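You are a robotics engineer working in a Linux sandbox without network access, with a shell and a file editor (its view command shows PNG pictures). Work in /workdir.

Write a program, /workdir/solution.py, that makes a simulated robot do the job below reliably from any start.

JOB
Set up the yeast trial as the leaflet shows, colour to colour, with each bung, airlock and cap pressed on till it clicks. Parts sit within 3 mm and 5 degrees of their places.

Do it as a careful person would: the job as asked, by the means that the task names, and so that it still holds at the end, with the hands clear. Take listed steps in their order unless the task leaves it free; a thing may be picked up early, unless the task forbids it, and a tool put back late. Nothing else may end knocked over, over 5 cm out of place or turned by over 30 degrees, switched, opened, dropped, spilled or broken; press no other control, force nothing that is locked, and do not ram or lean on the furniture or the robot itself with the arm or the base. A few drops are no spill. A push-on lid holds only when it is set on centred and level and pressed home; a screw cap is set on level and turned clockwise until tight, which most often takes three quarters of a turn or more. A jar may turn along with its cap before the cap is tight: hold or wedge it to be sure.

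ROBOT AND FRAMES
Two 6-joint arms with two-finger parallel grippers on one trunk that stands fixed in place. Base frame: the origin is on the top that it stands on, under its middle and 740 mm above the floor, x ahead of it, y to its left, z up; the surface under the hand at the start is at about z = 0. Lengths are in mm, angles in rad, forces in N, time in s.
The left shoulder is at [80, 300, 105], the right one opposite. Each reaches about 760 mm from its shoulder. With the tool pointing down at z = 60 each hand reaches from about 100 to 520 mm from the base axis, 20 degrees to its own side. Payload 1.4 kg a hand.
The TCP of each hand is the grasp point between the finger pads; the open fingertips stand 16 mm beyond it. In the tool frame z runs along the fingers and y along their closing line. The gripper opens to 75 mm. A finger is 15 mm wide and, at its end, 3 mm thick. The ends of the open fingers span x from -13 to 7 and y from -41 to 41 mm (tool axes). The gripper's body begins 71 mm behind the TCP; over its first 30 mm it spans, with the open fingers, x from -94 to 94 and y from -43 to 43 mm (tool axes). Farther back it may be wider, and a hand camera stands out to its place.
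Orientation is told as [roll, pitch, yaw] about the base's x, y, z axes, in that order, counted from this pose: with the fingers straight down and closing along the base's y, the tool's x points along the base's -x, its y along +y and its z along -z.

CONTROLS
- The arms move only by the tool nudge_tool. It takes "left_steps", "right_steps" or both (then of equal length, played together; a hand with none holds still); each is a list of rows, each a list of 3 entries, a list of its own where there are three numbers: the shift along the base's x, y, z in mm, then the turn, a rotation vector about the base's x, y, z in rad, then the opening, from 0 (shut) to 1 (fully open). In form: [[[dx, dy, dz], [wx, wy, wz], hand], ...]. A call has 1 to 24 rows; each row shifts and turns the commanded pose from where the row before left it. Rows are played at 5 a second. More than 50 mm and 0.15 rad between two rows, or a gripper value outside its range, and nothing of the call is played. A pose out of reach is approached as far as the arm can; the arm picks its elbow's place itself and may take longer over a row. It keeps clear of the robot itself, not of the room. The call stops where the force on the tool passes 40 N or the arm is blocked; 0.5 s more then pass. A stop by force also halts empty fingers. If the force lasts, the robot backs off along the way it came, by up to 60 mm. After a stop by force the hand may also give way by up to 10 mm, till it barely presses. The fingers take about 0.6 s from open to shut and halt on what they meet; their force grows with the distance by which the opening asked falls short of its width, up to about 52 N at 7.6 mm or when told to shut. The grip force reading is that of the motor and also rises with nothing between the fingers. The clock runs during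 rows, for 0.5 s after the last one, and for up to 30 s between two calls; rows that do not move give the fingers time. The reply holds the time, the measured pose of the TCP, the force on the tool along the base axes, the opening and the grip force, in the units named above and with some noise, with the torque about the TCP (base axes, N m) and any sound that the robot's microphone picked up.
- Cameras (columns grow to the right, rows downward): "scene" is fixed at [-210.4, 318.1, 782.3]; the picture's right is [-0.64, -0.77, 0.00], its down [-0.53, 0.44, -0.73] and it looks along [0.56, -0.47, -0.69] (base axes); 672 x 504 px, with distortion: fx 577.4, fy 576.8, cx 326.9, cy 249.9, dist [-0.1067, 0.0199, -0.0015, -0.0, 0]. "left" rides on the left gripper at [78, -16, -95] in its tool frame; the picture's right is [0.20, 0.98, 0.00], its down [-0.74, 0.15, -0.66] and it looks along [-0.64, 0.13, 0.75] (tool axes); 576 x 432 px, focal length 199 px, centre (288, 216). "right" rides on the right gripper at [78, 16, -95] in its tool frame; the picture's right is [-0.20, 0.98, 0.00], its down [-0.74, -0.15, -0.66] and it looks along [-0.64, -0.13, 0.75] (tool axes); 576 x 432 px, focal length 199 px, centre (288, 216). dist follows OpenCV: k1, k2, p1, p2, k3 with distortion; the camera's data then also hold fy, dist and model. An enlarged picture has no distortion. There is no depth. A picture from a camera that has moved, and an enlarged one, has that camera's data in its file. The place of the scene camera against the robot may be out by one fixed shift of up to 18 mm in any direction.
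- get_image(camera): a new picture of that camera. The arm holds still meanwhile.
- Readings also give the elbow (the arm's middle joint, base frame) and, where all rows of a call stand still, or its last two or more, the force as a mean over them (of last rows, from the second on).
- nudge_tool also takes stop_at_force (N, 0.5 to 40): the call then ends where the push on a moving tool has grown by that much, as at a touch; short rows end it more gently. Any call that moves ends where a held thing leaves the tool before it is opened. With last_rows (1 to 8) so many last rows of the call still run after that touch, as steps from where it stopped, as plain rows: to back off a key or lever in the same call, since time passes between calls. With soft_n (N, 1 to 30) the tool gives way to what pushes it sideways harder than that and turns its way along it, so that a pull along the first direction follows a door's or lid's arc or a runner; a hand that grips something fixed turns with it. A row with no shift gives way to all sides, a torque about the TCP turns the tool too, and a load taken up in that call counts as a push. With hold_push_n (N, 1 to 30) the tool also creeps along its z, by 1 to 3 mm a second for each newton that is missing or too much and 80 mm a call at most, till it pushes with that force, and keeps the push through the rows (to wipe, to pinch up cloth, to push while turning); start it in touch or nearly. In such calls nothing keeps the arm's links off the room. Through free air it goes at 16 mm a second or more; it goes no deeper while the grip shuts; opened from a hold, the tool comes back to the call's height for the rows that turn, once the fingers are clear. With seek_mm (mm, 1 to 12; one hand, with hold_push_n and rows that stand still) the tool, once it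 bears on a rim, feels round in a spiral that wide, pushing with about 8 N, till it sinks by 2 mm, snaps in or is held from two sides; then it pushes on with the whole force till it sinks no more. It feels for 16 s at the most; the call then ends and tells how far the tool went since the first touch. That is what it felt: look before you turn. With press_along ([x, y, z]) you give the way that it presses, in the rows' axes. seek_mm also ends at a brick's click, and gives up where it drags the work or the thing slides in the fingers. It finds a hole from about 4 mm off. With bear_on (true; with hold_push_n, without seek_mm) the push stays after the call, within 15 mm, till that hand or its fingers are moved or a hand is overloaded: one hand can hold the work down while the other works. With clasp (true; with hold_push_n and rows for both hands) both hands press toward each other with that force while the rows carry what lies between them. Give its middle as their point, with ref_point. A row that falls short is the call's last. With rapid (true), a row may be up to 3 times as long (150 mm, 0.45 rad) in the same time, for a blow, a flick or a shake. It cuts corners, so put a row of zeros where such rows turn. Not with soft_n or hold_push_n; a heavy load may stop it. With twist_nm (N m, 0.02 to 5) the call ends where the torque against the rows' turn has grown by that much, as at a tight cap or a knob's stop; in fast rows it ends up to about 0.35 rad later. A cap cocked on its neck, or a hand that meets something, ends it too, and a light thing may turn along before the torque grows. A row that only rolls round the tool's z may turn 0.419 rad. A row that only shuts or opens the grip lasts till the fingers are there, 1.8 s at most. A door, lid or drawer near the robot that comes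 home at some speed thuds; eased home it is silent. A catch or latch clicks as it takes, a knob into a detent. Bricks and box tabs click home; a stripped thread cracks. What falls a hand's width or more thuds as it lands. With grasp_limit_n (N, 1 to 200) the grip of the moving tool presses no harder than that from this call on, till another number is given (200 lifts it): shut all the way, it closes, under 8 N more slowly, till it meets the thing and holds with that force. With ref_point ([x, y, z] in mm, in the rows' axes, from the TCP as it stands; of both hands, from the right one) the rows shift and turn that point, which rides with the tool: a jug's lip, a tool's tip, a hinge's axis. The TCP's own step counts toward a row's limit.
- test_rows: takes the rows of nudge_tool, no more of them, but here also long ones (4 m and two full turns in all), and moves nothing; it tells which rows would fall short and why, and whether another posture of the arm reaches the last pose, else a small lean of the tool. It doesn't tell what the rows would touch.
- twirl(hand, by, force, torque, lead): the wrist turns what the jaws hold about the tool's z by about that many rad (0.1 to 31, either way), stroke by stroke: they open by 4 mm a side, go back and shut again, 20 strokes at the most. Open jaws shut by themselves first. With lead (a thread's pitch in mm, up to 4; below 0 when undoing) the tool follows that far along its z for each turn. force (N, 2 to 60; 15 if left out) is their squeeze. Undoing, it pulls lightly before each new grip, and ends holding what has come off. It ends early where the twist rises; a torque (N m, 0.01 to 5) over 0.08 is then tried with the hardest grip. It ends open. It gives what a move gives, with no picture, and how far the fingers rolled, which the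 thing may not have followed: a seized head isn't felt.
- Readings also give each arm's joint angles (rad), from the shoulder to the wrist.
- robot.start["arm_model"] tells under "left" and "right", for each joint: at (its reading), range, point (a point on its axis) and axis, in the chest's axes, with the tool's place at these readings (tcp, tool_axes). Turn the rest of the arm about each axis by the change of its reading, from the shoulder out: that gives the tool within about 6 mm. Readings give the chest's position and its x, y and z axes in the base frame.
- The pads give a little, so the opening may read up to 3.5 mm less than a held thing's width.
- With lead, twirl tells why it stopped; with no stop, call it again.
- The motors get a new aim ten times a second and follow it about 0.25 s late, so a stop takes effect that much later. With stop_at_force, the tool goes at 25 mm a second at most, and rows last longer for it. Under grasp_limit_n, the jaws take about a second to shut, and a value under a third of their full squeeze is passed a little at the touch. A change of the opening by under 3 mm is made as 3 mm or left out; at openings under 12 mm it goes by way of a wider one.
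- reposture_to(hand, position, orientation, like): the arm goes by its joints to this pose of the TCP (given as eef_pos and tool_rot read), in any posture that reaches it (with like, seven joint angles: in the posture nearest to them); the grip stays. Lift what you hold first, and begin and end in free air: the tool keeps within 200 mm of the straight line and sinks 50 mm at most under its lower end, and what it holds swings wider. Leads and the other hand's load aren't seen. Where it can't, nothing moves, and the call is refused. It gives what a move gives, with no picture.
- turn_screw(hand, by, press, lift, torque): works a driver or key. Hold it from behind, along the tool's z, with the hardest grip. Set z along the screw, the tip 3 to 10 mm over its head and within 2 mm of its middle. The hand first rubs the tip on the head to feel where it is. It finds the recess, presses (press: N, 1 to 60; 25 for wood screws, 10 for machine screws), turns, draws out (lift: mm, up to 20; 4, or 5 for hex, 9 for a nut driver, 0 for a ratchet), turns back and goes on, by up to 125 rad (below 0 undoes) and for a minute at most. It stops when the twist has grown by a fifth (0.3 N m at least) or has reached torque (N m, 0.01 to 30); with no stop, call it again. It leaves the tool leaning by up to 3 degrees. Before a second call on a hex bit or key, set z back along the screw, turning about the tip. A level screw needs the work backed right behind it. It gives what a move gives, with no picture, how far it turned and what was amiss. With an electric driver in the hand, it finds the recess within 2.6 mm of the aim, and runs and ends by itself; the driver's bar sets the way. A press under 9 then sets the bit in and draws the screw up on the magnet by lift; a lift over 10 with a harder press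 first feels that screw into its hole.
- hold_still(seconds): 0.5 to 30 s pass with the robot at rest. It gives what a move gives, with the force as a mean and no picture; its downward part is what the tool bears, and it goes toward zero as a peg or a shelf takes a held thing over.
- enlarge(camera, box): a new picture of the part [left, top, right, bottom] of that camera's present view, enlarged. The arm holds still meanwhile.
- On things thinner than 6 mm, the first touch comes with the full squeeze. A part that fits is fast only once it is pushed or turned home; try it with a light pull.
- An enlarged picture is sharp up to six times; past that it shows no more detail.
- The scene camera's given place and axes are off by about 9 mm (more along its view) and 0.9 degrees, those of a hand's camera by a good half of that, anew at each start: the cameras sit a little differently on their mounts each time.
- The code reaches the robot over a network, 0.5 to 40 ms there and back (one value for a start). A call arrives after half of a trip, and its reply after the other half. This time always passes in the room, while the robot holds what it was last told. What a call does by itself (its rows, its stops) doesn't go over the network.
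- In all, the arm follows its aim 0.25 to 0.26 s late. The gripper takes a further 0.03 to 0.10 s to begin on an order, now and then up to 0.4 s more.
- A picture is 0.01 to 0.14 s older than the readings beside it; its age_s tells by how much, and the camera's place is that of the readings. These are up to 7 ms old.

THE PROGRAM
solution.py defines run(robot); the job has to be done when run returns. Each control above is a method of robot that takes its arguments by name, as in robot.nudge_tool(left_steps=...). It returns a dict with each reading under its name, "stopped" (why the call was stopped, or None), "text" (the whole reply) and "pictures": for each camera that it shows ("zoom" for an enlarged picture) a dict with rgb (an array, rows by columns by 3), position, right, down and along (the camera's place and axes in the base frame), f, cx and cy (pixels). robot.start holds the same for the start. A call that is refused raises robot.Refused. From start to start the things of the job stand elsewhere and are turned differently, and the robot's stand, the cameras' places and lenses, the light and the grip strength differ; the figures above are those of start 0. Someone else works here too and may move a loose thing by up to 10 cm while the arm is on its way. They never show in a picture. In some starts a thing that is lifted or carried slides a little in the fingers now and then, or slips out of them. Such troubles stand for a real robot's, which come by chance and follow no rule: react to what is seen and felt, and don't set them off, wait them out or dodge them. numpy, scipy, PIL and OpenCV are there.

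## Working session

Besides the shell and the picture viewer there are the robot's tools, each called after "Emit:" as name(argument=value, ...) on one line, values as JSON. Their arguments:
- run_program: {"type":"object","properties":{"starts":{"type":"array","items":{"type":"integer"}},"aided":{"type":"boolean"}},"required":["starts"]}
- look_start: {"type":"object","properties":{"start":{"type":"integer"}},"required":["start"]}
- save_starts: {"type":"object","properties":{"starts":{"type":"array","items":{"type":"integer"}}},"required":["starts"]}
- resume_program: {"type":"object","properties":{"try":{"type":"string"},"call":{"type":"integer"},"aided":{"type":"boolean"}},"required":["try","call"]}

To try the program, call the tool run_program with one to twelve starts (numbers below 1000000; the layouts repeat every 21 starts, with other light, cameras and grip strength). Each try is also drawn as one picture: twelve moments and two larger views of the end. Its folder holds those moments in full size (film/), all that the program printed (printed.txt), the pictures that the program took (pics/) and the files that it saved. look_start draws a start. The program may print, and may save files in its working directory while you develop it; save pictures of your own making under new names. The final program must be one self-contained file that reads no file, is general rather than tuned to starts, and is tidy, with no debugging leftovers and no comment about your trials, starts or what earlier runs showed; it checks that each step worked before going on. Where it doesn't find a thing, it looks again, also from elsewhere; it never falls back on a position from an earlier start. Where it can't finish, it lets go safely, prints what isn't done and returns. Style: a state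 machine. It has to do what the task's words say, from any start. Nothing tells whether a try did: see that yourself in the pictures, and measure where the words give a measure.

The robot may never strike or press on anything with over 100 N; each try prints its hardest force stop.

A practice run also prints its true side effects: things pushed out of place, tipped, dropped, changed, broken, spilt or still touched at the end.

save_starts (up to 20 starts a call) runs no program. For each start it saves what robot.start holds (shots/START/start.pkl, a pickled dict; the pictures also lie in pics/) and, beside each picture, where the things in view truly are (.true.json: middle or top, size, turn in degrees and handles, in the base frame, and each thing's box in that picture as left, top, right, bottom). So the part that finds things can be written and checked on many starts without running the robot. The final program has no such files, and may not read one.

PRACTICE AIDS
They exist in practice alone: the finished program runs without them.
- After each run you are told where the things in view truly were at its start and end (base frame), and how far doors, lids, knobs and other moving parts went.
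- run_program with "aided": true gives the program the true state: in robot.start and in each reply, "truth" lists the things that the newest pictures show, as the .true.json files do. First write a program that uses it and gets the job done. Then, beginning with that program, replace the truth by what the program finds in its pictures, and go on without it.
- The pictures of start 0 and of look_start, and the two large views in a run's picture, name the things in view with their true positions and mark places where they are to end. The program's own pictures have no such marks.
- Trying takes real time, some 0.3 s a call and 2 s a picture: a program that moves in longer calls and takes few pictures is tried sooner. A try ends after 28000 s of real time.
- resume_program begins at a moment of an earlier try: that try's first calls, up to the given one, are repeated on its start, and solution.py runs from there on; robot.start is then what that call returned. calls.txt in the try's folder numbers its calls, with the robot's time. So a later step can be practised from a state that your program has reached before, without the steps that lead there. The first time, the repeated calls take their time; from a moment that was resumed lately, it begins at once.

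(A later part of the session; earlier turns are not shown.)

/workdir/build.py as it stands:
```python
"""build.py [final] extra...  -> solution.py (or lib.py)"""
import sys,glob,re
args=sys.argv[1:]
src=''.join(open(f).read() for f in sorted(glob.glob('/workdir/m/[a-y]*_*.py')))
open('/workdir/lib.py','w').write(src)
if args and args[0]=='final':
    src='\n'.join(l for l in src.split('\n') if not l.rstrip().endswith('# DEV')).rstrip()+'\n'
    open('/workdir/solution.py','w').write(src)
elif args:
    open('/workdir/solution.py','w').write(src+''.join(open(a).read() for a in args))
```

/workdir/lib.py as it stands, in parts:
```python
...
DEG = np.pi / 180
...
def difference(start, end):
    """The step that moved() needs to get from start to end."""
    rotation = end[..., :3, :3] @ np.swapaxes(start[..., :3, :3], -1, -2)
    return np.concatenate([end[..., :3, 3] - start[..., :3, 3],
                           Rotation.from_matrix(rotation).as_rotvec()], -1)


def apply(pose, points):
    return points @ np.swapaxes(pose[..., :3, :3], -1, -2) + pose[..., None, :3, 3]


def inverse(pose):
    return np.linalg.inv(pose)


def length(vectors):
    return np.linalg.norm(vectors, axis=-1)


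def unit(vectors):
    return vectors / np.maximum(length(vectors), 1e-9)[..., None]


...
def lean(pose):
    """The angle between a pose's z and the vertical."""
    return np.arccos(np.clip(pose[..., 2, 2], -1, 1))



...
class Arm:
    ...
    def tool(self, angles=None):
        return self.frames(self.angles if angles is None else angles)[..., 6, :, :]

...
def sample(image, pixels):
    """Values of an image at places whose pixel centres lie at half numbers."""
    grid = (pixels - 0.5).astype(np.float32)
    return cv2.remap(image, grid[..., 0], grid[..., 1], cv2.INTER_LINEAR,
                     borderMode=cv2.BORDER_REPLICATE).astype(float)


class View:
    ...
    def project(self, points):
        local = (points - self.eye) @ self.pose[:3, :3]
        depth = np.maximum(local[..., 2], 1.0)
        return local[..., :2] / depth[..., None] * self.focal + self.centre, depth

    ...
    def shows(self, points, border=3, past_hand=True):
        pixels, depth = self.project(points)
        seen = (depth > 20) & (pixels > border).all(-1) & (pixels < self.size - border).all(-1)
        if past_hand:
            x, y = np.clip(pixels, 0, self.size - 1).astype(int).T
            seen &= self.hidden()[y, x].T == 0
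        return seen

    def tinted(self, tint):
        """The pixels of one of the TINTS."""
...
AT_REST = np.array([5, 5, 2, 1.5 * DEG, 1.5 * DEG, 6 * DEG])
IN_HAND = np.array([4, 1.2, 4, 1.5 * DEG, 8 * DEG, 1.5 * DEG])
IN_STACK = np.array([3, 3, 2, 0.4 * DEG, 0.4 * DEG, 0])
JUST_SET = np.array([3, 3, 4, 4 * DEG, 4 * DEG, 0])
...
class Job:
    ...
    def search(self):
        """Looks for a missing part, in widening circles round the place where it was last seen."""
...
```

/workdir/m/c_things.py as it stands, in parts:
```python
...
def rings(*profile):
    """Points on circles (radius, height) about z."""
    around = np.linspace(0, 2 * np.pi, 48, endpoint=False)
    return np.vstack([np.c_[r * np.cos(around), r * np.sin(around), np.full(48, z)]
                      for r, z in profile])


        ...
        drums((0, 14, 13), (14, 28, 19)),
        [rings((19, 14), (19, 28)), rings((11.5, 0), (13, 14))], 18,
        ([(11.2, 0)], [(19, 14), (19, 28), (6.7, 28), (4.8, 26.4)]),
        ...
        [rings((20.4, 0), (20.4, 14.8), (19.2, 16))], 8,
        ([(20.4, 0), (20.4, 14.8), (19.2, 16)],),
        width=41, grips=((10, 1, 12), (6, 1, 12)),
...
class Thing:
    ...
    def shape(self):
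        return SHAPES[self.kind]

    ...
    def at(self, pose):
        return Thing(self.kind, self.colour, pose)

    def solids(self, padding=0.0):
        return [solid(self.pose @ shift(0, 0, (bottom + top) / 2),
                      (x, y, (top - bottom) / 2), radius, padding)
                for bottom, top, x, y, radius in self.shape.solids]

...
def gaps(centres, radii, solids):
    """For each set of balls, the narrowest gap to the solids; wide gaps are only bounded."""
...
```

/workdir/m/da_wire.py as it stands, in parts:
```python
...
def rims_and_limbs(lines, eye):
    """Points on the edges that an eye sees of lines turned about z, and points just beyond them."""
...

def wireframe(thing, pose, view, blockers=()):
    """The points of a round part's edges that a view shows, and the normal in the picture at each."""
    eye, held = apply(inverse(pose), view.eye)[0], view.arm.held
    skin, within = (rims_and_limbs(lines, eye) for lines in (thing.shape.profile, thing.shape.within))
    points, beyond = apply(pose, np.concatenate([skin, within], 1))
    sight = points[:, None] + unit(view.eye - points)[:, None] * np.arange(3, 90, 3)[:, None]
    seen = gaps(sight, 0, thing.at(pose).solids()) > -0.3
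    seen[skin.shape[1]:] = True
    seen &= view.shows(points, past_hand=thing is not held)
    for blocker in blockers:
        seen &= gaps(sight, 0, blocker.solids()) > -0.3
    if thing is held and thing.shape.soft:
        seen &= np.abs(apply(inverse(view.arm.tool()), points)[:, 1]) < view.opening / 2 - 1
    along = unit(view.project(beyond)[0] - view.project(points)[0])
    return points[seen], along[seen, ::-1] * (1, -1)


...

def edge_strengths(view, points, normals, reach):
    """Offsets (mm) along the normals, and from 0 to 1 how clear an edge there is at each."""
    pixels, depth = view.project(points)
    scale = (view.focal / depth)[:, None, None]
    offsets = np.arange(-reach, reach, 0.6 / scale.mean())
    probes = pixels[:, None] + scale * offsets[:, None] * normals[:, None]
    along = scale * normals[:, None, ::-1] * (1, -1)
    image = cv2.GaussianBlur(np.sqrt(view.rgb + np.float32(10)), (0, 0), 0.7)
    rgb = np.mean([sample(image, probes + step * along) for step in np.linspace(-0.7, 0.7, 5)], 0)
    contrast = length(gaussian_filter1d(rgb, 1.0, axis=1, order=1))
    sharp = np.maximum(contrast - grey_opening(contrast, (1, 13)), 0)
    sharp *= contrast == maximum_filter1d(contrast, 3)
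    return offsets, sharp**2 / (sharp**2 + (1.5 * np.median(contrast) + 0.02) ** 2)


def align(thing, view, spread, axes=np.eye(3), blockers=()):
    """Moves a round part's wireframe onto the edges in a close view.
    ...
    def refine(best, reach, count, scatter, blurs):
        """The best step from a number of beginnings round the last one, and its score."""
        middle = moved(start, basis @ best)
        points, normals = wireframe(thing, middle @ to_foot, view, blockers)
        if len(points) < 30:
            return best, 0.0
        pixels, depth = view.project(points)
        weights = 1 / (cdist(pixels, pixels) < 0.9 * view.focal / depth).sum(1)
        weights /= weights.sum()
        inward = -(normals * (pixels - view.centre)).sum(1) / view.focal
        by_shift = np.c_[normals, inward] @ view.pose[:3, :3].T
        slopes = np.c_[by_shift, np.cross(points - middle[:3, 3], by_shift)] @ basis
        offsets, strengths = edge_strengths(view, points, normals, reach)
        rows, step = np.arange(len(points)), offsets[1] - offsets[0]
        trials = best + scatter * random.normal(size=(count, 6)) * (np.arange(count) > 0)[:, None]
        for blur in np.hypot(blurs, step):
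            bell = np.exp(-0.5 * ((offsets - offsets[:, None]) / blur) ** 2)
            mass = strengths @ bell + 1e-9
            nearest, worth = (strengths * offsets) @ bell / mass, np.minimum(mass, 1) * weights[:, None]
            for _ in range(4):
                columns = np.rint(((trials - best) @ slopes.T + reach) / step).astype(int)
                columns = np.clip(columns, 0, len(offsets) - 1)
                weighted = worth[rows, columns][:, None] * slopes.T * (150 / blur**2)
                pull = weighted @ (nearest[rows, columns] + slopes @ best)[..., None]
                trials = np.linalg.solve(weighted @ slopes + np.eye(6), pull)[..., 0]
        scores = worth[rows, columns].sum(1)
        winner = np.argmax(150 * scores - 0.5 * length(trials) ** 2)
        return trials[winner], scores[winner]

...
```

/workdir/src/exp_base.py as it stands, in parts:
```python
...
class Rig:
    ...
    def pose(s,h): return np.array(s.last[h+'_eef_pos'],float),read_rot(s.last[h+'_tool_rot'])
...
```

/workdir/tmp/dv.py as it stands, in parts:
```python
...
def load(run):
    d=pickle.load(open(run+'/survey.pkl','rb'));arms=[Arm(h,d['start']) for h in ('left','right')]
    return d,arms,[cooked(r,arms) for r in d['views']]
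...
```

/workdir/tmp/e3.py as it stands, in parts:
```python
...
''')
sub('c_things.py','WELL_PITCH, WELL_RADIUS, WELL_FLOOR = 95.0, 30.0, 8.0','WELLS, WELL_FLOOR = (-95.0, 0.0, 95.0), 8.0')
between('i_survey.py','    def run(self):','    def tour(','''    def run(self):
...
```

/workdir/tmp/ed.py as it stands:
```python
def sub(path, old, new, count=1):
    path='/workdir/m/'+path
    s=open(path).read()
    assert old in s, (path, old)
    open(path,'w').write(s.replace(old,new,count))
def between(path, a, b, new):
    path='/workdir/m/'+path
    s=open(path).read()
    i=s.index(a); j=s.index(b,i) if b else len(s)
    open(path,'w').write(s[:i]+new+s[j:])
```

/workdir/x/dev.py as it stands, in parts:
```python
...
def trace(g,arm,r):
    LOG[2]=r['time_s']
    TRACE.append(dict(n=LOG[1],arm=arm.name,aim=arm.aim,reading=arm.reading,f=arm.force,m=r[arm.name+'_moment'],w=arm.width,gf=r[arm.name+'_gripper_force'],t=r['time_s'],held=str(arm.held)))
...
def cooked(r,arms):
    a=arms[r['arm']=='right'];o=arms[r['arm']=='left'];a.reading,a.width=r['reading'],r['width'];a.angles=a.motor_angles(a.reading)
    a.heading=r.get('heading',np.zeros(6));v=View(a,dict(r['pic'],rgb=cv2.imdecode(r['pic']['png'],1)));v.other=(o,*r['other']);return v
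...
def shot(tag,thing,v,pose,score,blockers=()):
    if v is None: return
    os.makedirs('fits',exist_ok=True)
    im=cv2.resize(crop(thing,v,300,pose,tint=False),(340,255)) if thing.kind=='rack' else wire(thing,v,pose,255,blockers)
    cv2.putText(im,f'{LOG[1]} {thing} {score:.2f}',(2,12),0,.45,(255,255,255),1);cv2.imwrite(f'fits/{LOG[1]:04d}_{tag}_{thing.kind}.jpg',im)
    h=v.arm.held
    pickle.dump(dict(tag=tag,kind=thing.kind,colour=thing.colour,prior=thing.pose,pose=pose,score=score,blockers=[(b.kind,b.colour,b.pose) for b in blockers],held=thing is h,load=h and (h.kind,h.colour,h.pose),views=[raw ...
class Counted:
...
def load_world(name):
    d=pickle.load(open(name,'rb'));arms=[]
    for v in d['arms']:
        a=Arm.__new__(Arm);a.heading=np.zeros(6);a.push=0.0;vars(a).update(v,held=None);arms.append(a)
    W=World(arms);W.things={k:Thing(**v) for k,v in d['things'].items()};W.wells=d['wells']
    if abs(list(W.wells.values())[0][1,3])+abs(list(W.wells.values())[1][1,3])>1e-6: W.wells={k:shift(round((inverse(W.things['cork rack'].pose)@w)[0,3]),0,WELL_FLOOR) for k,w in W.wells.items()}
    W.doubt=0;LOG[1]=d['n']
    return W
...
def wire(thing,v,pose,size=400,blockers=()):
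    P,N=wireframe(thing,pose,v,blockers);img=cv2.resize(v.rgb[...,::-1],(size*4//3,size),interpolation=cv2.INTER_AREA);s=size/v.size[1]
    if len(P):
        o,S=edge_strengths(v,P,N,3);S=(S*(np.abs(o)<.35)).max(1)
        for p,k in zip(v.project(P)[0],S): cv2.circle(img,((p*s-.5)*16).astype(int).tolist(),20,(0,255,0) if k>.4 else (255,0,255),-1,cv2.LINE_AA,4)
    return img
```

```bash
cd /workdir && cat > tmp/mv.py <<'E'
import pickle,glob,re,numpy as np,sys
for d in sorted(glob.glob('runs/0*')):
    fs=sorted(glob.glob(d+'/fits/*.pkl'))
    if len(fs)<15 or int(d[5:8])<int(sys.argv[1]): continue
    log=open(d+'/log.txt').read();first={}
    for m in re.finditer(r'\[(\d+) \d+s\] GRIP (.*)',log): first.setdefault(m[2],int(m[1]))
    last={};out=[]
    for f in fs:
        for k,t in pickle.load(open(f,'rb')).get('truth',{}).items():
            if k in last and t['n']<=first.get(k,1e9) and np.linalg.norm(np.subtract(t['centre'],last[k]['centre']))>4:
                ap=[m[2] for m in re.finditer(r'\[(\d+) \d+s\] APPROACH (.*)',log) if last[k]['n']-1<=int(m[1])<=t['n']]
                out.append(f"{k} n{last[k]['n']}-{t['n']} d{np.subtract(t['centre'],last[k]['centre']).tolist()} yaw {t['yaw']-last[k]['yaw']} ap{ap[-2:]}")
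            last[k]=t
    print(d,len(fs),out, 'slips',[ (m[1]) for m in re.finditer(r'\[(\d+) \d+s\] STOP.*left the',log)])
E
python3 tmp/mv.py 20; grep -h -A3 "left the" runs/031_start134/log.txt | cut -c1-220; cat runs/031_start134/printed.txt | tail -5
```

```text
runs/020_start1 89 [] slips ['315', '346']
runs/021_start1 47 ['red bottle n292-300 d[0.0, -2.0, 23.0] yaw -354.0 ap[]', 'red bottle n301-305 d[-1.0, 2.0, -10.0] yaw 0.0 ap[]', 'red bottle n305-308 d[1.0, 1.0, 10.0] yaw 0.0 ap[]', 'red bottle n308-312 d[-2.0, -1.0, 12.0] yaw 0.0 ap[]', 'red bottle n312-316 d[-1.0, 3.0, 11.0] yaw 0.0 ap[]', 'red bottle n316-319 d[0.0, 1.0, 10.0] yaw 0.0 ap[]', 'red bottle n319-323 d[1.0, 1.0, 12.0] yaw 0.0 ap[]', 'red bottle n326-330 d[-2.0, 2.0, 10.0] yaw 0.0 ap[]', 'red bottle n330-341 d[-1.0, 0.0, 20.0] yaw 0.0 ap[]', 'red bottle n342-346 d[2.0, 0.0, -9.0] yaw 0.0 ap[]', 'red bottle n348-352 d[-2.0, 0.0, 12.0] yaw 0.0 ap[]', 'red bottle n355-359 d[2.0, -1.0, -8.0] yaw 0.0 ap[]', 'red bottle n359-362 d[-2.0, 2.0, -3.0] yaw 0.0 ap[]', 'red bottle n362-366 d[-3.0, -1.0, 11.0] yaw 0.0 ap[]', 'red bottle n368-381 d[-1.0, 0.0, 20.0] yaw 0.0 ap[]', 'red bottle n382-386 d[2.0, -1.0, -11.0] yaw 0.0 ap[]', 'red bottle n389-393 d[1.0, -1.0, 10.0] yaw 0.0 ap[]'] slips []
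runs/023_start1 72 ['yellow bottle n464-470 d[-4.0, 3.0, 46.0] yaw 0.0 ap[]', 'yellow bottle n470-473 d[0.0, 0.0, -15.0] yaw 31.0 ap[]', 'yellow bottle n492-497 d[30.0, 5.0, -32.0] yaw 18.0 ap[]'] slips []
runs/025_start1 272 ['blue bottle n711-713 d[0.0, 0.0, 16.0] yaw 2.0 ap[]', 'blue bottle n715-717 d[-3.0, 3.0, -15.0] yaw 7.0 ap[]', 'blue bottle n772-776 d[-2.0, -1.0, 5.0] yaw -1.0 ap[]', 'blue bottle n776-794 d[2.0, 3.0, -5.0] yaw -8.0 ap[]'] slips []
runs/026_start1 91 [] slips ['378']
runs/027_start3 125 [] slips []
runs/027_start6 135 [] slips []
runs/028_start3 28 [] slips []
runs/031_start128 208 [] slips ['229']
runs/031_start134 202 ["yellow cap n687-706 d[122.0, -75.0, 0.0] yaw 30.0 ap['yellow bottle']"] slips ['688', '751']
runs/031_start135 291 [] slips []
runs/031_start137 372 ['red airlock n317-319 d[4.0, -19.0, 0.0] yaw -270.0 ap[]', "red cap n688-702 d[-12.0, -21.0, 0.0] yaw -10.0 ap['red airlock']"] slips []
runs/031_start139 233 [] slips []
runs/031_start142 209 [] slips ['251']
runs/031_start144 234 [] slips ['419']
runs/031_start145 210 ["red bung n686-691 d[52.0, -78.0, 0.0] yaw -2.0 ap['red bung']"] slips []
[688 1337s] STOP stopped in row 8 (left hand): the held thing left the tool; the commanded pose is now the measured one ['stopped in row 8 (left hand)']
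[688 1337s] TROUBLE the left arm was stopped on its way
[688 1337s] RECOVER blue bottle
[688 1337s] LET_GO blue bottle
--
[751 1439s] STOP stopped in row 5 (right hand): the held thing left the tool; the commanded pose is now the measured one ['stopped in row 5 (right hand)']
[751 1439s] TROUBLE the yellow bottle did not come away
[751 1439s] RECOVER yellow bottle
[751 1439s] LET_GO yellow bottle
LIFT: the yellow bottle did not come away
APPROACH: the blue bottle is not where it was
APPROACH: the yellow cap is not where it was
Not in place: blue bottle, red bung, blue bung, red airlock, blue airlock, red cap, blue cap
home 5 snaps 3 troubles 12 calls 959 t 1792.1
```

```bash
cd /workdir && cat > tmp/sl.py <<'E'
import pickle,glob,re,numpy as np,sys
np.set_printoptions(precision=0,suppress=True)
for d,ns in (('020_start1',(315,346)),('026_start1',(378,)),('031_start128',(229,)),('031_start134',(688,751)),('031_start142',(251,)),('031_start144',(419,))):
    T=pickle.load(open(f'runs/{d}/trace.pkl','rb'));log=open(f'runs/{d}/log.txt').read()
    for n in ns:
        lifts=[int(m[1]) for m in re.finditer(r'\[(\d+) \d+s\] LIFT',log)]
        k=[i for i,t in enumerate(T) if t['n']==n][0]
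        print(d,n,'lift no',sum(l<n for l in lifts),'of',len(lifts),T[k]['held'],re.search(rf'\[{n} \d+s\] STOP (.{{17}})',log)[1])
        for t in T[k-2:k+1]: print('    ',t['n'],t['t'],t['reading'][:3,3],t['w'],t['gf'])
E
python3 tmp/sl.py; ./lz 031_start134 676 800 "BA|True|False|line |LINE_UP|rack 0\.|m cork|twist|INSERT|PRESS|TWIST|RELEASE|CHECK" 170 | head -50
```

```text
020_start1 315 lift no 0 of 0 yellow bung stopped in row 10
     312 401.3 [317. 319.  27.] 32.9 8.3
     313 402.9 [308. 324.  76.] 32.9 8.4
     315 406.3 [362. 225. 213.] 16.1 0.1
020_start1 346 lift no 0 of 0 blue bung stopped in row 6 
     344 461.9 [241. 340.  29.] 59.5 0.2
     345 464.2 [240. 340.  29.] 32.9 14.4
     346 466.5 [236. 329.  78.] 22.0 0.0
026_start1 378 lift no 3 of 10 blue bung stopped in row 11
     375 506.4 [240. 343.  29.] 32.2 6.6
     376 507.9 [238. 331.  80.] 32.5 9.3
     378 512.2 [319. 242. 151.] 0.0 35.5
031_start128 229 lift no 5 of 18 yellow bottle stopped in row 5 
     227 463.4 [434. 276. 130.] 57.0 0.0
     228 464.8 [436. 276. 130.] 34.4 45.9
     229 466.6 [422. 281. 176.] 0.0 42.5
031_start134 688 lift no 10 of 17 blue bottle stopped in row 8 
     685 1332.1 [301. -61. 130.] 34.2 50.9
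     686 1333.7 [290. -43. 171.] 34.2 51.2
     688 1336.7 [438.  11. 194.] 0.2 0.0
031_start134 751 lift no 12 of 17 yellow bottle stopped in row 5 
     749 1435.6 [301. -70. 119.] 57.2 0.0
     750 1436.9 [303. -70. 118.] 34.8 49.7
     751 1439.1 [292. -83. 170.] 0.0 43.2
031_start142 251 lift no 5 of 18 blue bottle stopped in row 5 
     249 476.7 [334. 108. 151.] 57.2 0.0
     250 478.2 [335. 109. 151.] 34.6 49.6
     251 479.8 [329.  94. 200.] 0.0 35.3
031_start144 419 lift no 8 of 20 red bottle stopped in row 5 
     417 836.2 [250. 201. 129.] 57.4 0.0
     418 837.5 [250. 204. 130.] 33.7 46.3
     419 839.4 [246. 188. 174.] 0.0 45.6
678 m blue bottle 0.56 0.73 [310.4 -60.3 64.8] lean 0.3 d [2.5 -0.3 0.3] [299, -60, 64] tilt 0 yaw 152.0
680 m blue bottle 0.57 0.77 [310.7 -60.4 64. ] lean 0.3 d [0.3 -0.2 -0.8] [299, -60, 64] tilt 0 yaw 152.0
685 grip 34.2 50.9 [-0.3 0.6 1.4]
685 LIFT blue bottle
687 m blue bottle 0.6 0.85 [298.7 -41.7 105.6] lean 2.1 d [1.1 1.3 -0. ] [288, -41, 104] tilt 2 yaw 151.0
687 CARRY blue bottle
688 STOP stopped in row 8 (left hand): the held thing left the tool; the commanded pose is now the md one ['stopped in row 8 (left hand)']
688 TROUBLE the left arm was stopped on its way
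688 RECOVER blue bottle
688 LET_GO blue bottle
689 SEARCH blue bottle
703 found blue bottle [488.6 -64.4 26.9] lean 93.7 [482, -63, 27] tilt 90 yaw -55.0
703 move yellow bottle right seat 1.85 w 35 h 120.45 tilt 70 [80.2 11.1 25.2 -1.7 53.3 -24.9] [411.6 71.1]
706 m yellow bottle 0.71 0.92 [4.9 165.3 65.3] lean 0.5 d [-3.8 2.4 -2.1] [-3, 165, 64] tilt 0 yaw -108.0
708 m yellow bottle 0.66 1 [5.2 166. 65.4] lean 0.6 d [0.4 0.9 0.1] [-3, 165, 64] tilt 0 yaw -108.0
710 grip 34.0 45.9 [0.3 -1. 0.8]
710 LIFT yellow bottle
712 m yellow bottle 0.67 0.98 [26.5 145.9 103. ] lean 1.0 d [-0.3 -0.4 -0.1] [18, 145, 101] tilt 2 yaw -109.0
712 CARRY yellow bottle
714 m yellow bottle 0.72 0.98 [411.6 65.2 113.9] lean 1.6 d [0.6 -0.3 -0.1] [402, 64, 114] tilt 2 yaw -176.0
733 TROUBLE the yellow bottle cannot be lined up
733 RECOVER yellow bottle
735 m yellow bottle 0.68 0.98 [407.7 47.6 149.7] lean 0.6 d [0.1 -0.7 -0.2] [398, 47, 150] tilt 0 yaw -178.0
735 CARRY yellow bottle
736 SET_DOWN yellow bottle
737 m yellow bottle 0.62 0.98 [304. -64.2 74.2] lean 3.1 d [0.6 -2.7 -5.4] [292, -64, 74] tilt 3 yaw 115.0
742 m yellow bottle 0.81 1 [311.9 -61.5 64.1] lean 0.4 d [1.7 -1.9 0.1] [301, -60, 64] tilt 0 yaw 114.0
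742 move yellow bottle right seat 1.56 w 35 h 123.72 tilt 40 [38.1 -9.1 28.9 35.1 14.3 -14.7] [411.6 71.1]
745 m yellow bottle 0.57 0.79 [311.8 -59.9 63.6] lean 0.2 d [0.2 2.3 -0.5] [301, -60, 64] tilt 0 yaw 114.0
747 m yellow bottle 0.64 0.83 [312.1 -59.1 64. ] lean 0.4 d [0.3 0.9 0.4] [301, -60, 64] tilt 0 yaw 114.0
750 grip 34.8 49.7 [-0.4 -0.4 0.4]
750 LIFT yellow bottle
751 STOP stopped in row 5 (right hand): the held thing left the tool; the commanded pose is now the md one ['stopped in row 5 (right hand)']
751 TROUBLE the yellow bottle did not come away
751 RECOVER yellow bottle
751 LET_GO yellow bottle
752 SEARCH yellow bottle
759 found yellow bottle [304.7 -72.4 62.3] lean 0 [293, -73, 64] tilt 0 yaw 115.0
759 move yellow bottle left seat 1.53 w 35 h 123.72 tilt 40 [-57.8 9.4 10.7 28.5 -1.4 4.8] [411.6 71.1]
764 m yellow bottle 0.54 0.77 [306.6 -72.3 64.2] lean 0.3 d [2.2 0.1 1.9] [293, -73, 64] tilt 0 yaw 115.0
766 m yellow bottle 0.52 0.81 [305.7 -72.6 64. ] lean 0.3 d [-0.8 -0.4 -0.2] [293, -73, 64] tilt 0 yaw 115.0
770 grip 33.8 50 [-0.5 -0. 3.1]
770 LIFT yellow bottle
772 m yellow bottle 0.58 0.88 [292.9 -51.9 106.5] lean 2.0 d [-0.9 -0.2 -0.4] [281, -51, 105] tilt 2 yaw 115.0
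772 CARRY yellow bottle
774 m yellow bottle 0.55 0.9 [404.8 73.4 121.4] lean 0.9 d [-0.1 -0.1 -0. ] [394, 73, 120] tilt 1 yaw 139.0
782 m yellow bottle 0.57 0.92 [411.7 68.7 107.4] lean 0.4 d [-0.7 0.1 -0.2] [401, 68, 106] tilt 1 yaw 139.0
783 in 3 [0.3 1.2 0.5] [0.1 0.3 0.2] F [0.6 -0.8 -1.8] w 33.8 [401, 70, 73] tilt 0 yaw 139.0 
784 in 0 [2.8 -1. 2.5] [-0.3 -0.2 0.2] F [0.3 0. 3.4] w 33.8 [402, 69, 72] tilt 1 yaw 140.0 
787 m yellow bottle 0.6 0.52 [410.6 70.2 72.5] lean 0.2 d [-1.1 0.6 2.5] [401, 69, 72] tilt 0 yaw 140.0
```

```bash
cd /workdir && ./lz 031_start134 787 800 "BA|line |LINE_UP" 200; ./mo 031_start134 788-800; ls runs/031_start134/pics | awk -F_ '$1>=689 && $1<=703' | grep png | tr '\n' ' '; python3 -c "
import cv2,numpy as np,glob
a=cv2.imread('tmp/mo.png');fs=[f for f in sorted(glob.glob('runs/031_start134/pics/*.png')) if 690<=int(f.split('/')[-1][:3])<=703][:3]
b=np.hstack([cv2.resize(cv2.imread(f),(453,340)) for f in fs]);b=cv2.resize(b,(1360,340));cv2.imwrite('tmp/mo.png',np.vstack([a,b]))"
```

```text
787 m yellow bottle 0.6 0.52 [410.6 70.2 72.5] lean 0.2 d [-1.1 0.6 2.5] [401, 69, 72] tilt 0 yaw 140.0
788 m cork rack 0.14 False [411.7 69.3 18. ] lean 0.0 d [0. -0.5 0. ] 
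788 check [-1.1 0.6 2.5] 2.51 False True
788 move blue bottle left seat 6.23 w 35 h 123.37 tilt -60 [-53.4 51.7 -36.8 58.7 33.1 -81.2] [506.6 70.1]
791 m blue bottle 0.28 0.13 [487.5 -66.8 27.1] lean 90.8 d [-2.1 -0.8 -3.1] [482, -63, 27] tilt 90 yaw -55.0
791 TROUBLE the blue bottle is not where it was
791 RECOVER blue bottle
791 LET_GO blue bottle
792 move yellow bung left seat 3.17 w 38 h 31.4 tilt 20 [-67.1 38.8 -17.3 47. 0.3 2.5] [410.7 70.1]
795 m yellow bung 0.93 1 [261.9 -141. 13.4] lean 0.1 d [0.2 -1. 0.5] [250, -140, 14] tilt 0 yaw 160.0
797 m yellow bung 0.95 1 [261.7 -141.1 12.8] lean 0.1 d [-0.2 -0.1 -0.5] [250, -140, 14] tilt 0 yaw 160.0
799 grip 35.4 7.3 [-0.7 1.5 0.4]
799 LIFT yellow bung
689_zoom.png 691_zoom.png 697_zoom.png 699_zoom.png 702_left.png 
```

View /workdir/tmp/mo.png

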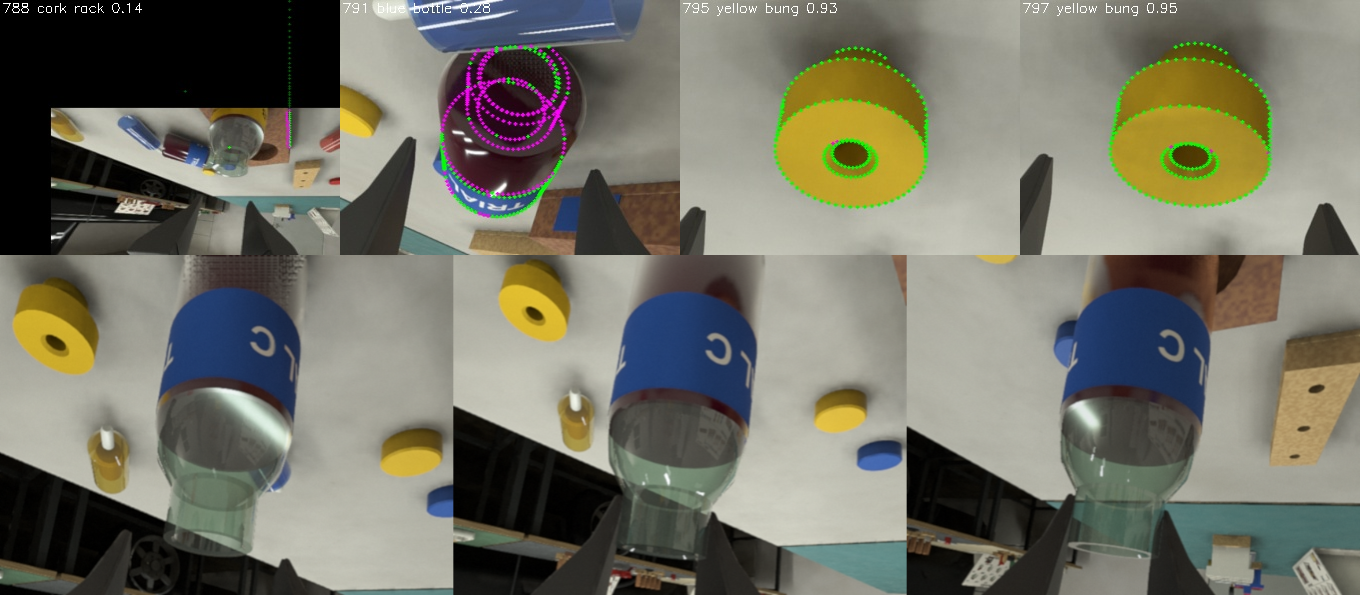

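```bash
cd /workdir && cp -r m tmp/m_bak7 && cat > tmp/e.py <<'E'
from ed import *
between('da_wire.py','def wireframe(','def edge_strengths','''def unblocked(points, eye, solids):
    """Which of the points an eye sees past the solids."""
    if not solids:
        return np.ones(len(points), bool)
    steps = np.minimum(np.arange(3, 150, 3), length(eye - points)[:, None])
    return gaps(points[:, None] + unit(eye - points)[:, None] * steps[..., None], 0, solids) > -0.3


def wireframe(thing, pose, view, blockers=()):
    """The points of a round part's edges that a view shows, the normal in the picture at each,
    and what share they are of the edges that face the view.
    """
    eye, held = apply(inverse(pose), view.eye)[0], view.arm.held
    skin, within = (rims_and_limbs(lines, eye) for lines in (thing.shape.profile, thing.shape.within))
    points, beyond = apply(pose, np.concatenate([skin, within], 1))
    facing = unblocked(points, view.eye, thing.at(pose).solids())
    facing[skin.shape[1]:] = True
    seen = (facing & view.shows(points, past_hand=thing is not held)
            & unblocked(points, view.eye, blockers))
    if thing is held and thing.shape.soft:
        seen &= np.abs(apply(inverse(view.arm.tool()), points)[:, 1]) < view.opening / 2 - 1
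    along = unit(view.project(beyond)[0] - view.project(points)[0])
    return points[seen], along[seen, ::-1] * (1, -1), seen.sum() / facing.sum()


def coloured_share(thing, pose, view, blockers=()):
    """How much of what a view shows of a part's coloured side does have its colour."""
    piece = thing.shape.coloured[0]
    middle = piece.mean(0)
    points = apply(pose, middle + (piece - middle) * (0.9, 0.9, 0.5))
    seen = (view.shows(points) & unblocked(points, view.eye, blockers)
            & ((points - apply(pose, middle)) @ (view.eye - points[0]) > 0))
    if seen.sum() < 8:
        return 1.0
    return sample(view.tinted(thing.colour), view.project(points[seen])[0][None]).mean()


''')
sub('da_wire.py','points, normals = wireframe(thing, middle @ to_foot','points, normals, _ = wireframe(thing, middle @ to_foot')
sub('c_things.py',"([(20.4, 0), (20.4, 14.8), (19.2, 16)],),","([(17.2, 0)], [(20.4, 0), (20.4, 14.8), (19.2, 16)]),")
sub('c_things.py',"rings((11.5, 0), (13, 14))], 18,","rings((11.5, 0), (13, 14))], 21,")
E
PYTHONPATH=tmp python3 tmp/e.py; sed -i 's/P,N=wireframe(thing,pose,v,blockers)/P,N,_=wireframe(thing,pose,v,blockers)/; s/blockers=\[(b.kind,b.colour,b.pose) for b in blockers\]/blockers=list(blockers)/' x/dev.py
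cat tmp/w.py | head -30; cat > tmp/ms.py <<'E'
from w import *
import re
def blockers_of(d,W,thing):
    B=d['blockers']
    if B and isinstance(B[0],tuple) or not B:
        B=[s for k,c,p in B for s in Thing(k,c,p).solids()]+[s for t in W.things.values() if t.kind in('rack','stand') for s in t.solids(2)]
    return B
def load(f,W):
    d=pickle.load(open(f,'rb'));thing=Thing(d['kind'],d['colour'],d['prior'])
    for a in W.arms: a.held=None
    v=cooked(d['views'][0],W.arms);v.arm.held=thing if d['held'] else d['load'] and Thing(*d['load'])
    return d,thing,v,blockers_of(d,W,thing)
if __name__=='__main__':
  out=[]
  for run in sys.argv[2:]:
    W=load_world(f'runs/{run}/state.pkl');log_=open(f'runs/{run}/log.txt').read()
    st=[(int(m[1]),m[2]) for m in re.finditer(r'\[(\d+) \d+s\] ([A-Z_]{4,}) ',log_) if m[2] not in('TROUBLE','STOP','SOUND')]
    seenb=0
    for f in sorted(glob.glob(f'runs/{run}/fits/*_m_*.pkl')):
        if 'rack' in f: continue
        n=int(f.split('/')[-1][:4])
        if 'bottle' in f:
            seenb+=1
            if seenb>25 and seenb%4: continue
        d,thing,v,B=load(f,W);state=[s for k,s in st if k<n][-1]
        spread,axes=(IN_HAND,v.arm.tool()[:3,:3]) if d['held'] else (AT_REST,np.eye(3)) if state=='APPROACH' else (IN_STACK,np.eye(3)) if state=='LINE_UP' else (JUST_SET,np.eye(3))
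        vis=wireframe(thing,thing.pose,v,B)[2];pose,sc=align(thing,v,spread,axes,B);t=d['truth'].get(str(thing))
        c=(pose@[0,0,thing.shape.height/2,1])[:3]
        out.append(dict(run=run,n=n,kind=thing.kind,colour=thing.colour,state=state,held=d['held'],vis=vis,score=sc,old=d['score'],share=coloured_share(thing,pose,v,B),err=c-t['centre'],tilt=lean(pose)/DEG-t['tilt'],move=length(difference(thing.pose,pose)[:3])))
  pickle.dump(out,open(sys.argv[1],'wb'))
E
python3 build.py; (time ./py tmp/ms.py tmp/ms1.pkl 031_start128 031_start134 031_start135 031_start137 027_start3) 2>&1 | tail -5 & ./py tmp/ms.py tmp/ms2.pkl 031_start139 031_start142 031_start144 031_start145 027_start6; wait
```

```text
from dv import *
def tworld(s):
    T=truth(s);st=pickle.load(open(f'shots/{s}/start.pkl','rb'));arms=[Arm(h,st) for h in ('left','right')]
    W=World(arms);W.doubt=0
    for a in arms: a.angles=a.rest.copy()
    for n,t in T.items():
        c=np.array(t['centre']);k=n.split()
        if k[0] in COLOURS:
            h=SHAPES[k[1]].height
            W.things[n]=Thing(k[1],k[0],shift(c)@turn(2,t['yaw']*DEG)@turn(1,-t['tilt']*DEG)@shift(0,0,-h/2))
    t=T['airlock stand'];W.things['wood stand']=Thing('stand','wood',shift(*t['centre'][:2],0)@turn(2,t['yaw']*DEG))
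    ry=t['yaw'];sc=np.array(t['centre'][:2]);t=T.get('leaflet',dict(yaw=-90,centre=[670,-200,133]));y=t['yaw']
    W.things['white leaflet']=Thing('leaflet','white',shift(t['centre'])@turn(2,(y+90)*DEG)@shift(-18,0,0)@turn(1,LEAFLET_LEAN-np.pi/2))
    y=ry;c={-90:sc+(-80,290),-45:sc+(-262,148),0:(400,70)}.get(int(y))
    r=W.things['cork rack']=Thing('rack','cork',shift(*c,0)@turn(2,y*DEG))
    W.wells={c:shift(x,0,WELL_FLOOR) for c,x in zip(COLOURS,(-95,0,95))}
    return W
if __name__=='__main__':
    for s in range(20):
        T=truth(s);print(s,len(T),T.get('leaflet',{}).get('yaw'),T.get('leaflet',{}).get('centre'),T.get('airlock stand',{}).get('centre'),sorted({f'{c} {k}' for c in COLOURS for k in KINDS}-set(T)))
    for s in (0,8,11):
        f=pickle.load(open(f'runs/008_start{s}/found.pkl','rb'))[2]
        print(s,[(t.kind,t.pose[:3,3].round(),np.degrees(np.arctan2(t.pose[1,1 if t.kind=='leaflet' else 0],t.pose[0,1 if t.kind=='leaflet' else 0])).round()) for t in f[:3]])

real	2m19.813s
user	2m17.505s
sys	0m1.109s
```

```bash
cd /workdir && cat > tmp/ms_r.py <<'E'
import pickle,numpy as np,collections
np.set_printoptions(precision=2,suppress=True,linewidth=200)
R=pickle.load(open('tmp/ms1.pkl','rb'))+pickle.load(open('tmp/ms2.pkl','rb'))
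off={r:np.median([x['err'] for x in R if x['run']==r],0) for r in {x['run'] for x in R}}
G=collections.defaultdict(list)
for x in R:
    x['e']=np.linalg.norm(x['err']-off[x['run']]);x['ok']=x['e']<9 and abs(x['tilt'])<12 and (x['run'],x['n'])!=('031_start134',791)
    G[x['kind'],'held' if x['held'] else x['state'],x['ok']].append(x)
for k in sorted(G):
    g=G[k];f=lambda n:np.percentile([x[n] for x in g],[0,5,50,100] if k[2] else [0,50,100])
    print(k,len(g),'score',f('score'),'share',f('share'),'vis',f('vis'),'move',f('move')[-1:])
lim=dict(bottle=.42,bung=.55,airlock=.4,cap=.55)
print('low good:',[(x['run'][-3:],x['n'],x['kind'],x['state'],round(float(x['score']),2),round(float(x['share']),2),round(float(x['vis']),2)) for x in R if x['ok'] and (x['score']<lim[x['kind']] or x['share']<.55)])
print('high bad:',[(x['run'][-3:],x['n'],x['kind'],x['state'],round(float(x['score']),2),round(float(x['share']),2),round(float(x['e']))) for x in R if not x['ok'] and x['score']>lim[x['kind']]-.05])
E
python3 tmp/ms_r.py
```

```text
('airlock', 'APPROACH', np.False_) 1 score [0.24 0.24 0.24] share [0.38 0.38 0.38] vis [0.83 0.83 0.83] move [3.26]
('airlock', 'APPROACH', True) 52 score [0.41 0.44 0.54 0.75] share [0.43 0.56 0.89 1.  ] vis [0.4  0.85 1.   1.  ] move [5.76]
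('airlock', 'CHECK', True) 28 score [0.34 0.43 0.52 0.72] share [0.5  0.55 0.81 1.  ] vis [0.44 0.46 0.69 1.  ] move [8.84]
('airlock', 'LINE_UP', np.False_) 72 score [0.19 0.23 0.26] share [0.   0.   0.13] vis [0.66 0.73 0.8 ] move [4.63]
('airlock', 'LINE_UP', True) 61 score [0.36 0.4  0.48 0.59] share [0.47 0.51 0.88 1.  ] vis [0.68 0.68 0.74 0.79] move [4.38]
('airlock', 'held', np.False_) 2 score [0.26 0.29 0.32] share [0.79 0.8  0.81] vis [1. 1. 1.] move [4.65]
('airlock', 'held', True) 71 score [0.4  0.47 0.55 0.77] share [0.35 0.48 0.89 1.  ] vis [0.87 0.95 1.   1.  ] move [8.1]
('bottle', 'APPROACH', False) 1 score [0.28 0.28 0.28] share [0.13 0.13 0.13] vis [0.96 0.96 0.96] move [3.83]
('bottle', 'APPROACH', True) 112 score [0.47 0.51 0.61 0.75] share [0.46 0.6  0.78 0.98] vis [0.92 1.   1.   1.  ] move [4.92]
('bottle', 'CHECK', True) 46 score [0.47 0.5  0.61 0.76] share [0.11 0.32 0.64 1.  ] vis [0.63 0.7  0.94 1.  ] move [6.4]
('bottle', 'LINE_UP', True) 22 score [0.51 0.54 0.59 0.7 ] share [0.44 0.48 0.59 0.83] vis [0.8  0.83 0.88 0.99] move [2.97]
('bottle', 'held', True) 197 score [0.49 0.54 0.65 0.79] share [0.58 0.7  0.85 1.  ] vis [0.97 1.   1.   1.  ] move [28.32]
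('bung', 'APPROACH', np.False_) 1 score [0.19 0.19 0.19] share [0. 0. 0.] vis [1. 1. 1.] move [3.4]
('bung', 'APPROACH', True) 56 score [0.81 0.84 0.91 0.96] share [1. 1. 1. 1.] vis [0.93 0.94 1.   1.  ] move [2.66]
('bung', 'CHECK', True) 28 score [0.87 0.88 0.92 0.99] share [1. 1. 1. 1.] vis [0.91 0.92 0.95 1.  ] move [5.3]
('bung', 'LINE_UP', True) 59 score [0.76 0.85 0.96 0.99] share [0.92 0.98 1.   1.  ] vis [0.2  0.27 0.75 0.92] move [4.45]
('bung', 'held', True) 64 score [0.59 0.63 0.73 0.97] share [1. 1. 1. 1.] vis [0.53 0.66 0.72 0.87] move [5.17]
('cap', 'APPROACH', np.False_) 7 score [0.23 0.41 0.74] share [0.   0.77 1.  ] vis [1. 1. 1.] move [14.15]
('cap', 'APPROACH', True) 69 score [0.   0.   0.75 0.96] share [0.96 1.   1.   1.  ] vis [0. 0. 1. 1.] move [8.55]
('cap', 'CHECK', np.False_) 2 score [0.25 0.36 0.46] share [0.57 0.57 0.58] vis [1. 1. 1.] move [10.62]
('cap', 'CHECK', True) 25 score [0.72 0.74 0.76 0.82] share [1. 1. 1. 1.] vis [1. 1. 1. 1.] move [4.46]
('cap', 'held', np.False_) 6 score [0.42 0.62 0.75] share [0.35 1.   1.  ] vis [0.6  0.68 0.77] move [9.75]
('cap', 'held', True) 87 score [0.66 0.69 0.73 0.88] share [0.98 1.   1.   1.  ] vis [0.68 0.69 0.76 0.82] move [3.11]
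low good: [('134', 347, 'airlock', 'APPROACH', 0.68, 0.43, 0.98), ('134', 349, 'airlock', 'APPROACH', 0.64, 0.47, 0.76), ('134', 358, 'airlock', 'SET_DOWN', 0.47, 0.43, 1.0), ('134', 878, 'airlock', 'LINE_UP', 0.52, 0.51, 1.0), ('134', 886, 'airlock', 'LINE_UP', 0.5, 0.51, 1.0), ('135', 318, 'bottle', 'CHECK', 0.69, 0.32, 0.92), ('135', 644, 'bottle', 'CHECK', 0.66, 0.52, 0.92), ('137', 130, 'airlock', 'CHECK', 0.34, 0.76, 1.0), ('137', 347, 'bottle', 'CHECK', 0.76, 0.11, 0.72), ('137', 608, 'bottle', 'LINE_UP', 0.68, 0.44, 0.87), ('137', 751, 'airlock', 'LINE_UP', 0.4, 1.0, 0.74), ('137', 753, 'airlock', 'LINE_UP', 0.36, 1.0, 0.73), ('137', 755, 'airlock', 'LINE_UP', 0.38, 1.0, 0.68), ('rt3', 140, 'bottle', 'CHECK', 0.56, 0.32, 0.9), ('rt3', 258, 'bottle', 'CHECK', 0.54, 0.54, 0.67), ('139', 176, 'bottle', 'APPROACH', 0.69, 0.46, 1.0), ('139', 201, 'bottle', 'CHECK', 0.65, 0.5, 1.0), ('139', 652, 'airlock', 'LINE_UP', 0.53, 0.48, 1.0), ('139', 660, 'airlock', 'LINE_UP', 0.52, 0.48, 0.97), ('142', 155, 'bottle', 'CHECK', 0.69, 0.5, 0.91), ('142', 530, 'bottle', 'LINE_UP', 0.66, 0.54, 0.8), ('142', 648, 'airlock', 'LINE_UP', 0.58, 0.55, 1.0), ('142', 701, 'airlock', 'LINE_UP', 0.52, 0.49, 0.78), ('142', 703, 'airlock', 'LINE_UP', 0.53, 0.47, 0.72), ('144', 186, 'airlock', 'LIFT', 0.6, 0.35, 1.0), ('144', 250, 'bottle', 'CHECK', 0.64, 0.41, 0.91), ('144', 654, 'bottle', 'APPROACH', 0.65, 0.52, 1.0), ('144', 698, 'bottle', 'LINE_UP', 0.61, 0.54, 0.88), ('144', 765, 'airlock', 'LINE_UP', 0.56, 0.49, 1.0), ('144', 781, 'airlock', 'APPROACH', 0.75, 0.48, 1.0), ('144', 855, 'airlock', 'LINE_UP', 0.48, 0.48, 0.77), ('144', 857, 'airlock', 'LINE_UP', 0.5, 0.51, 0.72), ('145', 150, 'cap', 'APPROACH', 0.0, 1.0, 0.0), ('145', 165, 'cap', 'APPROACH', 0.0, 1.0, 0.0), ('145', 180, 'cap',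 'APPROACH', 0.0, 1.0, 0.0), ('145', 195, 'cap', 'APPROACH', 0.0, 1.0, 0.0), ('145', 233, 'cap', 'APPROACH', 0.0, 1.0, 0.0), ('145', 248, 'cap', 'APPROACH', 0.0, 1.0, 0.0), ('145', 263, 'cap', 'APPROACH', 0.0, 1.0, 0.0), ('145', 278, 'cap', 'APPROACH', 0.0, 1.0, 0.1), ('145', 627, 'bottle', 'CHECK', 0.71, 0.46, 0.9), ('rt6', 133, 'bottle', 'CHECK', 0.59, 0.26, 0.86), ('rt6', 163, 'bottle', 'CHECK', 0.56, 0.54, 0.98), ('rt6', 208, 'bottle', 'LINE_UP', 0.6, 0.48, 0.89), ('rt6', 210, 'bottle', 'LINE_UP', 0.59, 0.48, 0.86), ('rt6', 328, 'bottle', 'LINE_UP', 0.59, 0.52, 0.88), ('rt6', 383, 'airlock', 'LIFT', 0.65, 0.55, 1.0), ('rt6', 386, 'airlock', 'LINE_UP', 0.68, 0.48, 1.0), ('rt6', 392, 'airlock', 'LINE_UP', 0.66, 0.47, 1.0), ('rt6', 430, 'airlock', 'CHECK', 0.64, 0.5, 1.0), ('rt6', 525, 'airlock', 'LINE_UP', 0.4, 0.76, 0.68)]
high bad: [('137', 748, 'cap', 'LINE_UP', 0.55, 1.0, 10), ('137', 817, 'cap', 'APPROACH', 0.74, 1.0, 5), ('137', 819, 'cap', 'APPROACH', 0.67, 1.0, 5), ('137', 823, 'cap', 'LIFT', 0.75, 1.0, 5), ('137', 825, 'cap', 'LINE_UP', 0.69, 1.0, 2), ('137', 835, 'cap', 'LINE_UP', 0.73, 1.0, 1)]
```

```bash
cd /workdir && cat >> tmp/ms_r.py <<'E'
print([(x['run'],x['n'],x['kind'],x['state'],round(float(x['score']),2),round(float(x['e'])),round(float(x['tilt'])),round(float(x['move']))) for x in R if x['kind'] in('airlock','bottle') and (x['held'] and not x['ok'] or x['move']>7 or x['state']=='APPROACH' and not x['ok'])])
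E
python3 tmp/ms_r.py | tail -1
```

```text
[('031_start134', 791, 'bottle', 'APPROACH', 0.28, 7, 1, 4), ('031_start135', 257, 'bottle', 'LINE_UP', 0.7, 1, -1, 28), ('031_start135', 266, 'bottle', 'LINE_UP', 0.79, 1, 0, 16), ('031_start135', 279, 'bottle', 'RECOVER', 0.76, 1, 0, 12), ('031_start137', 122, 'airlock', 'LIFT', 0.26, 13, 17, 5), ('031_start137', 125, 'airlock', 'SET_DOWN', 0.32, 3, 17, 2), ('031_start137', 664, 'airlock', 'LIFT', 0.55, 3, 1, 8), ('031_start137', 688, 'airlock', 'APPROACH', 0.24, 22, 0, 3), ('031_start139', 146, 'airlock', 'CHECK', 0.57, 2, 0, 9), ('031_start142', 625, 'airlock', 'CHECK', 0.52, 4, -1, 8)]
```

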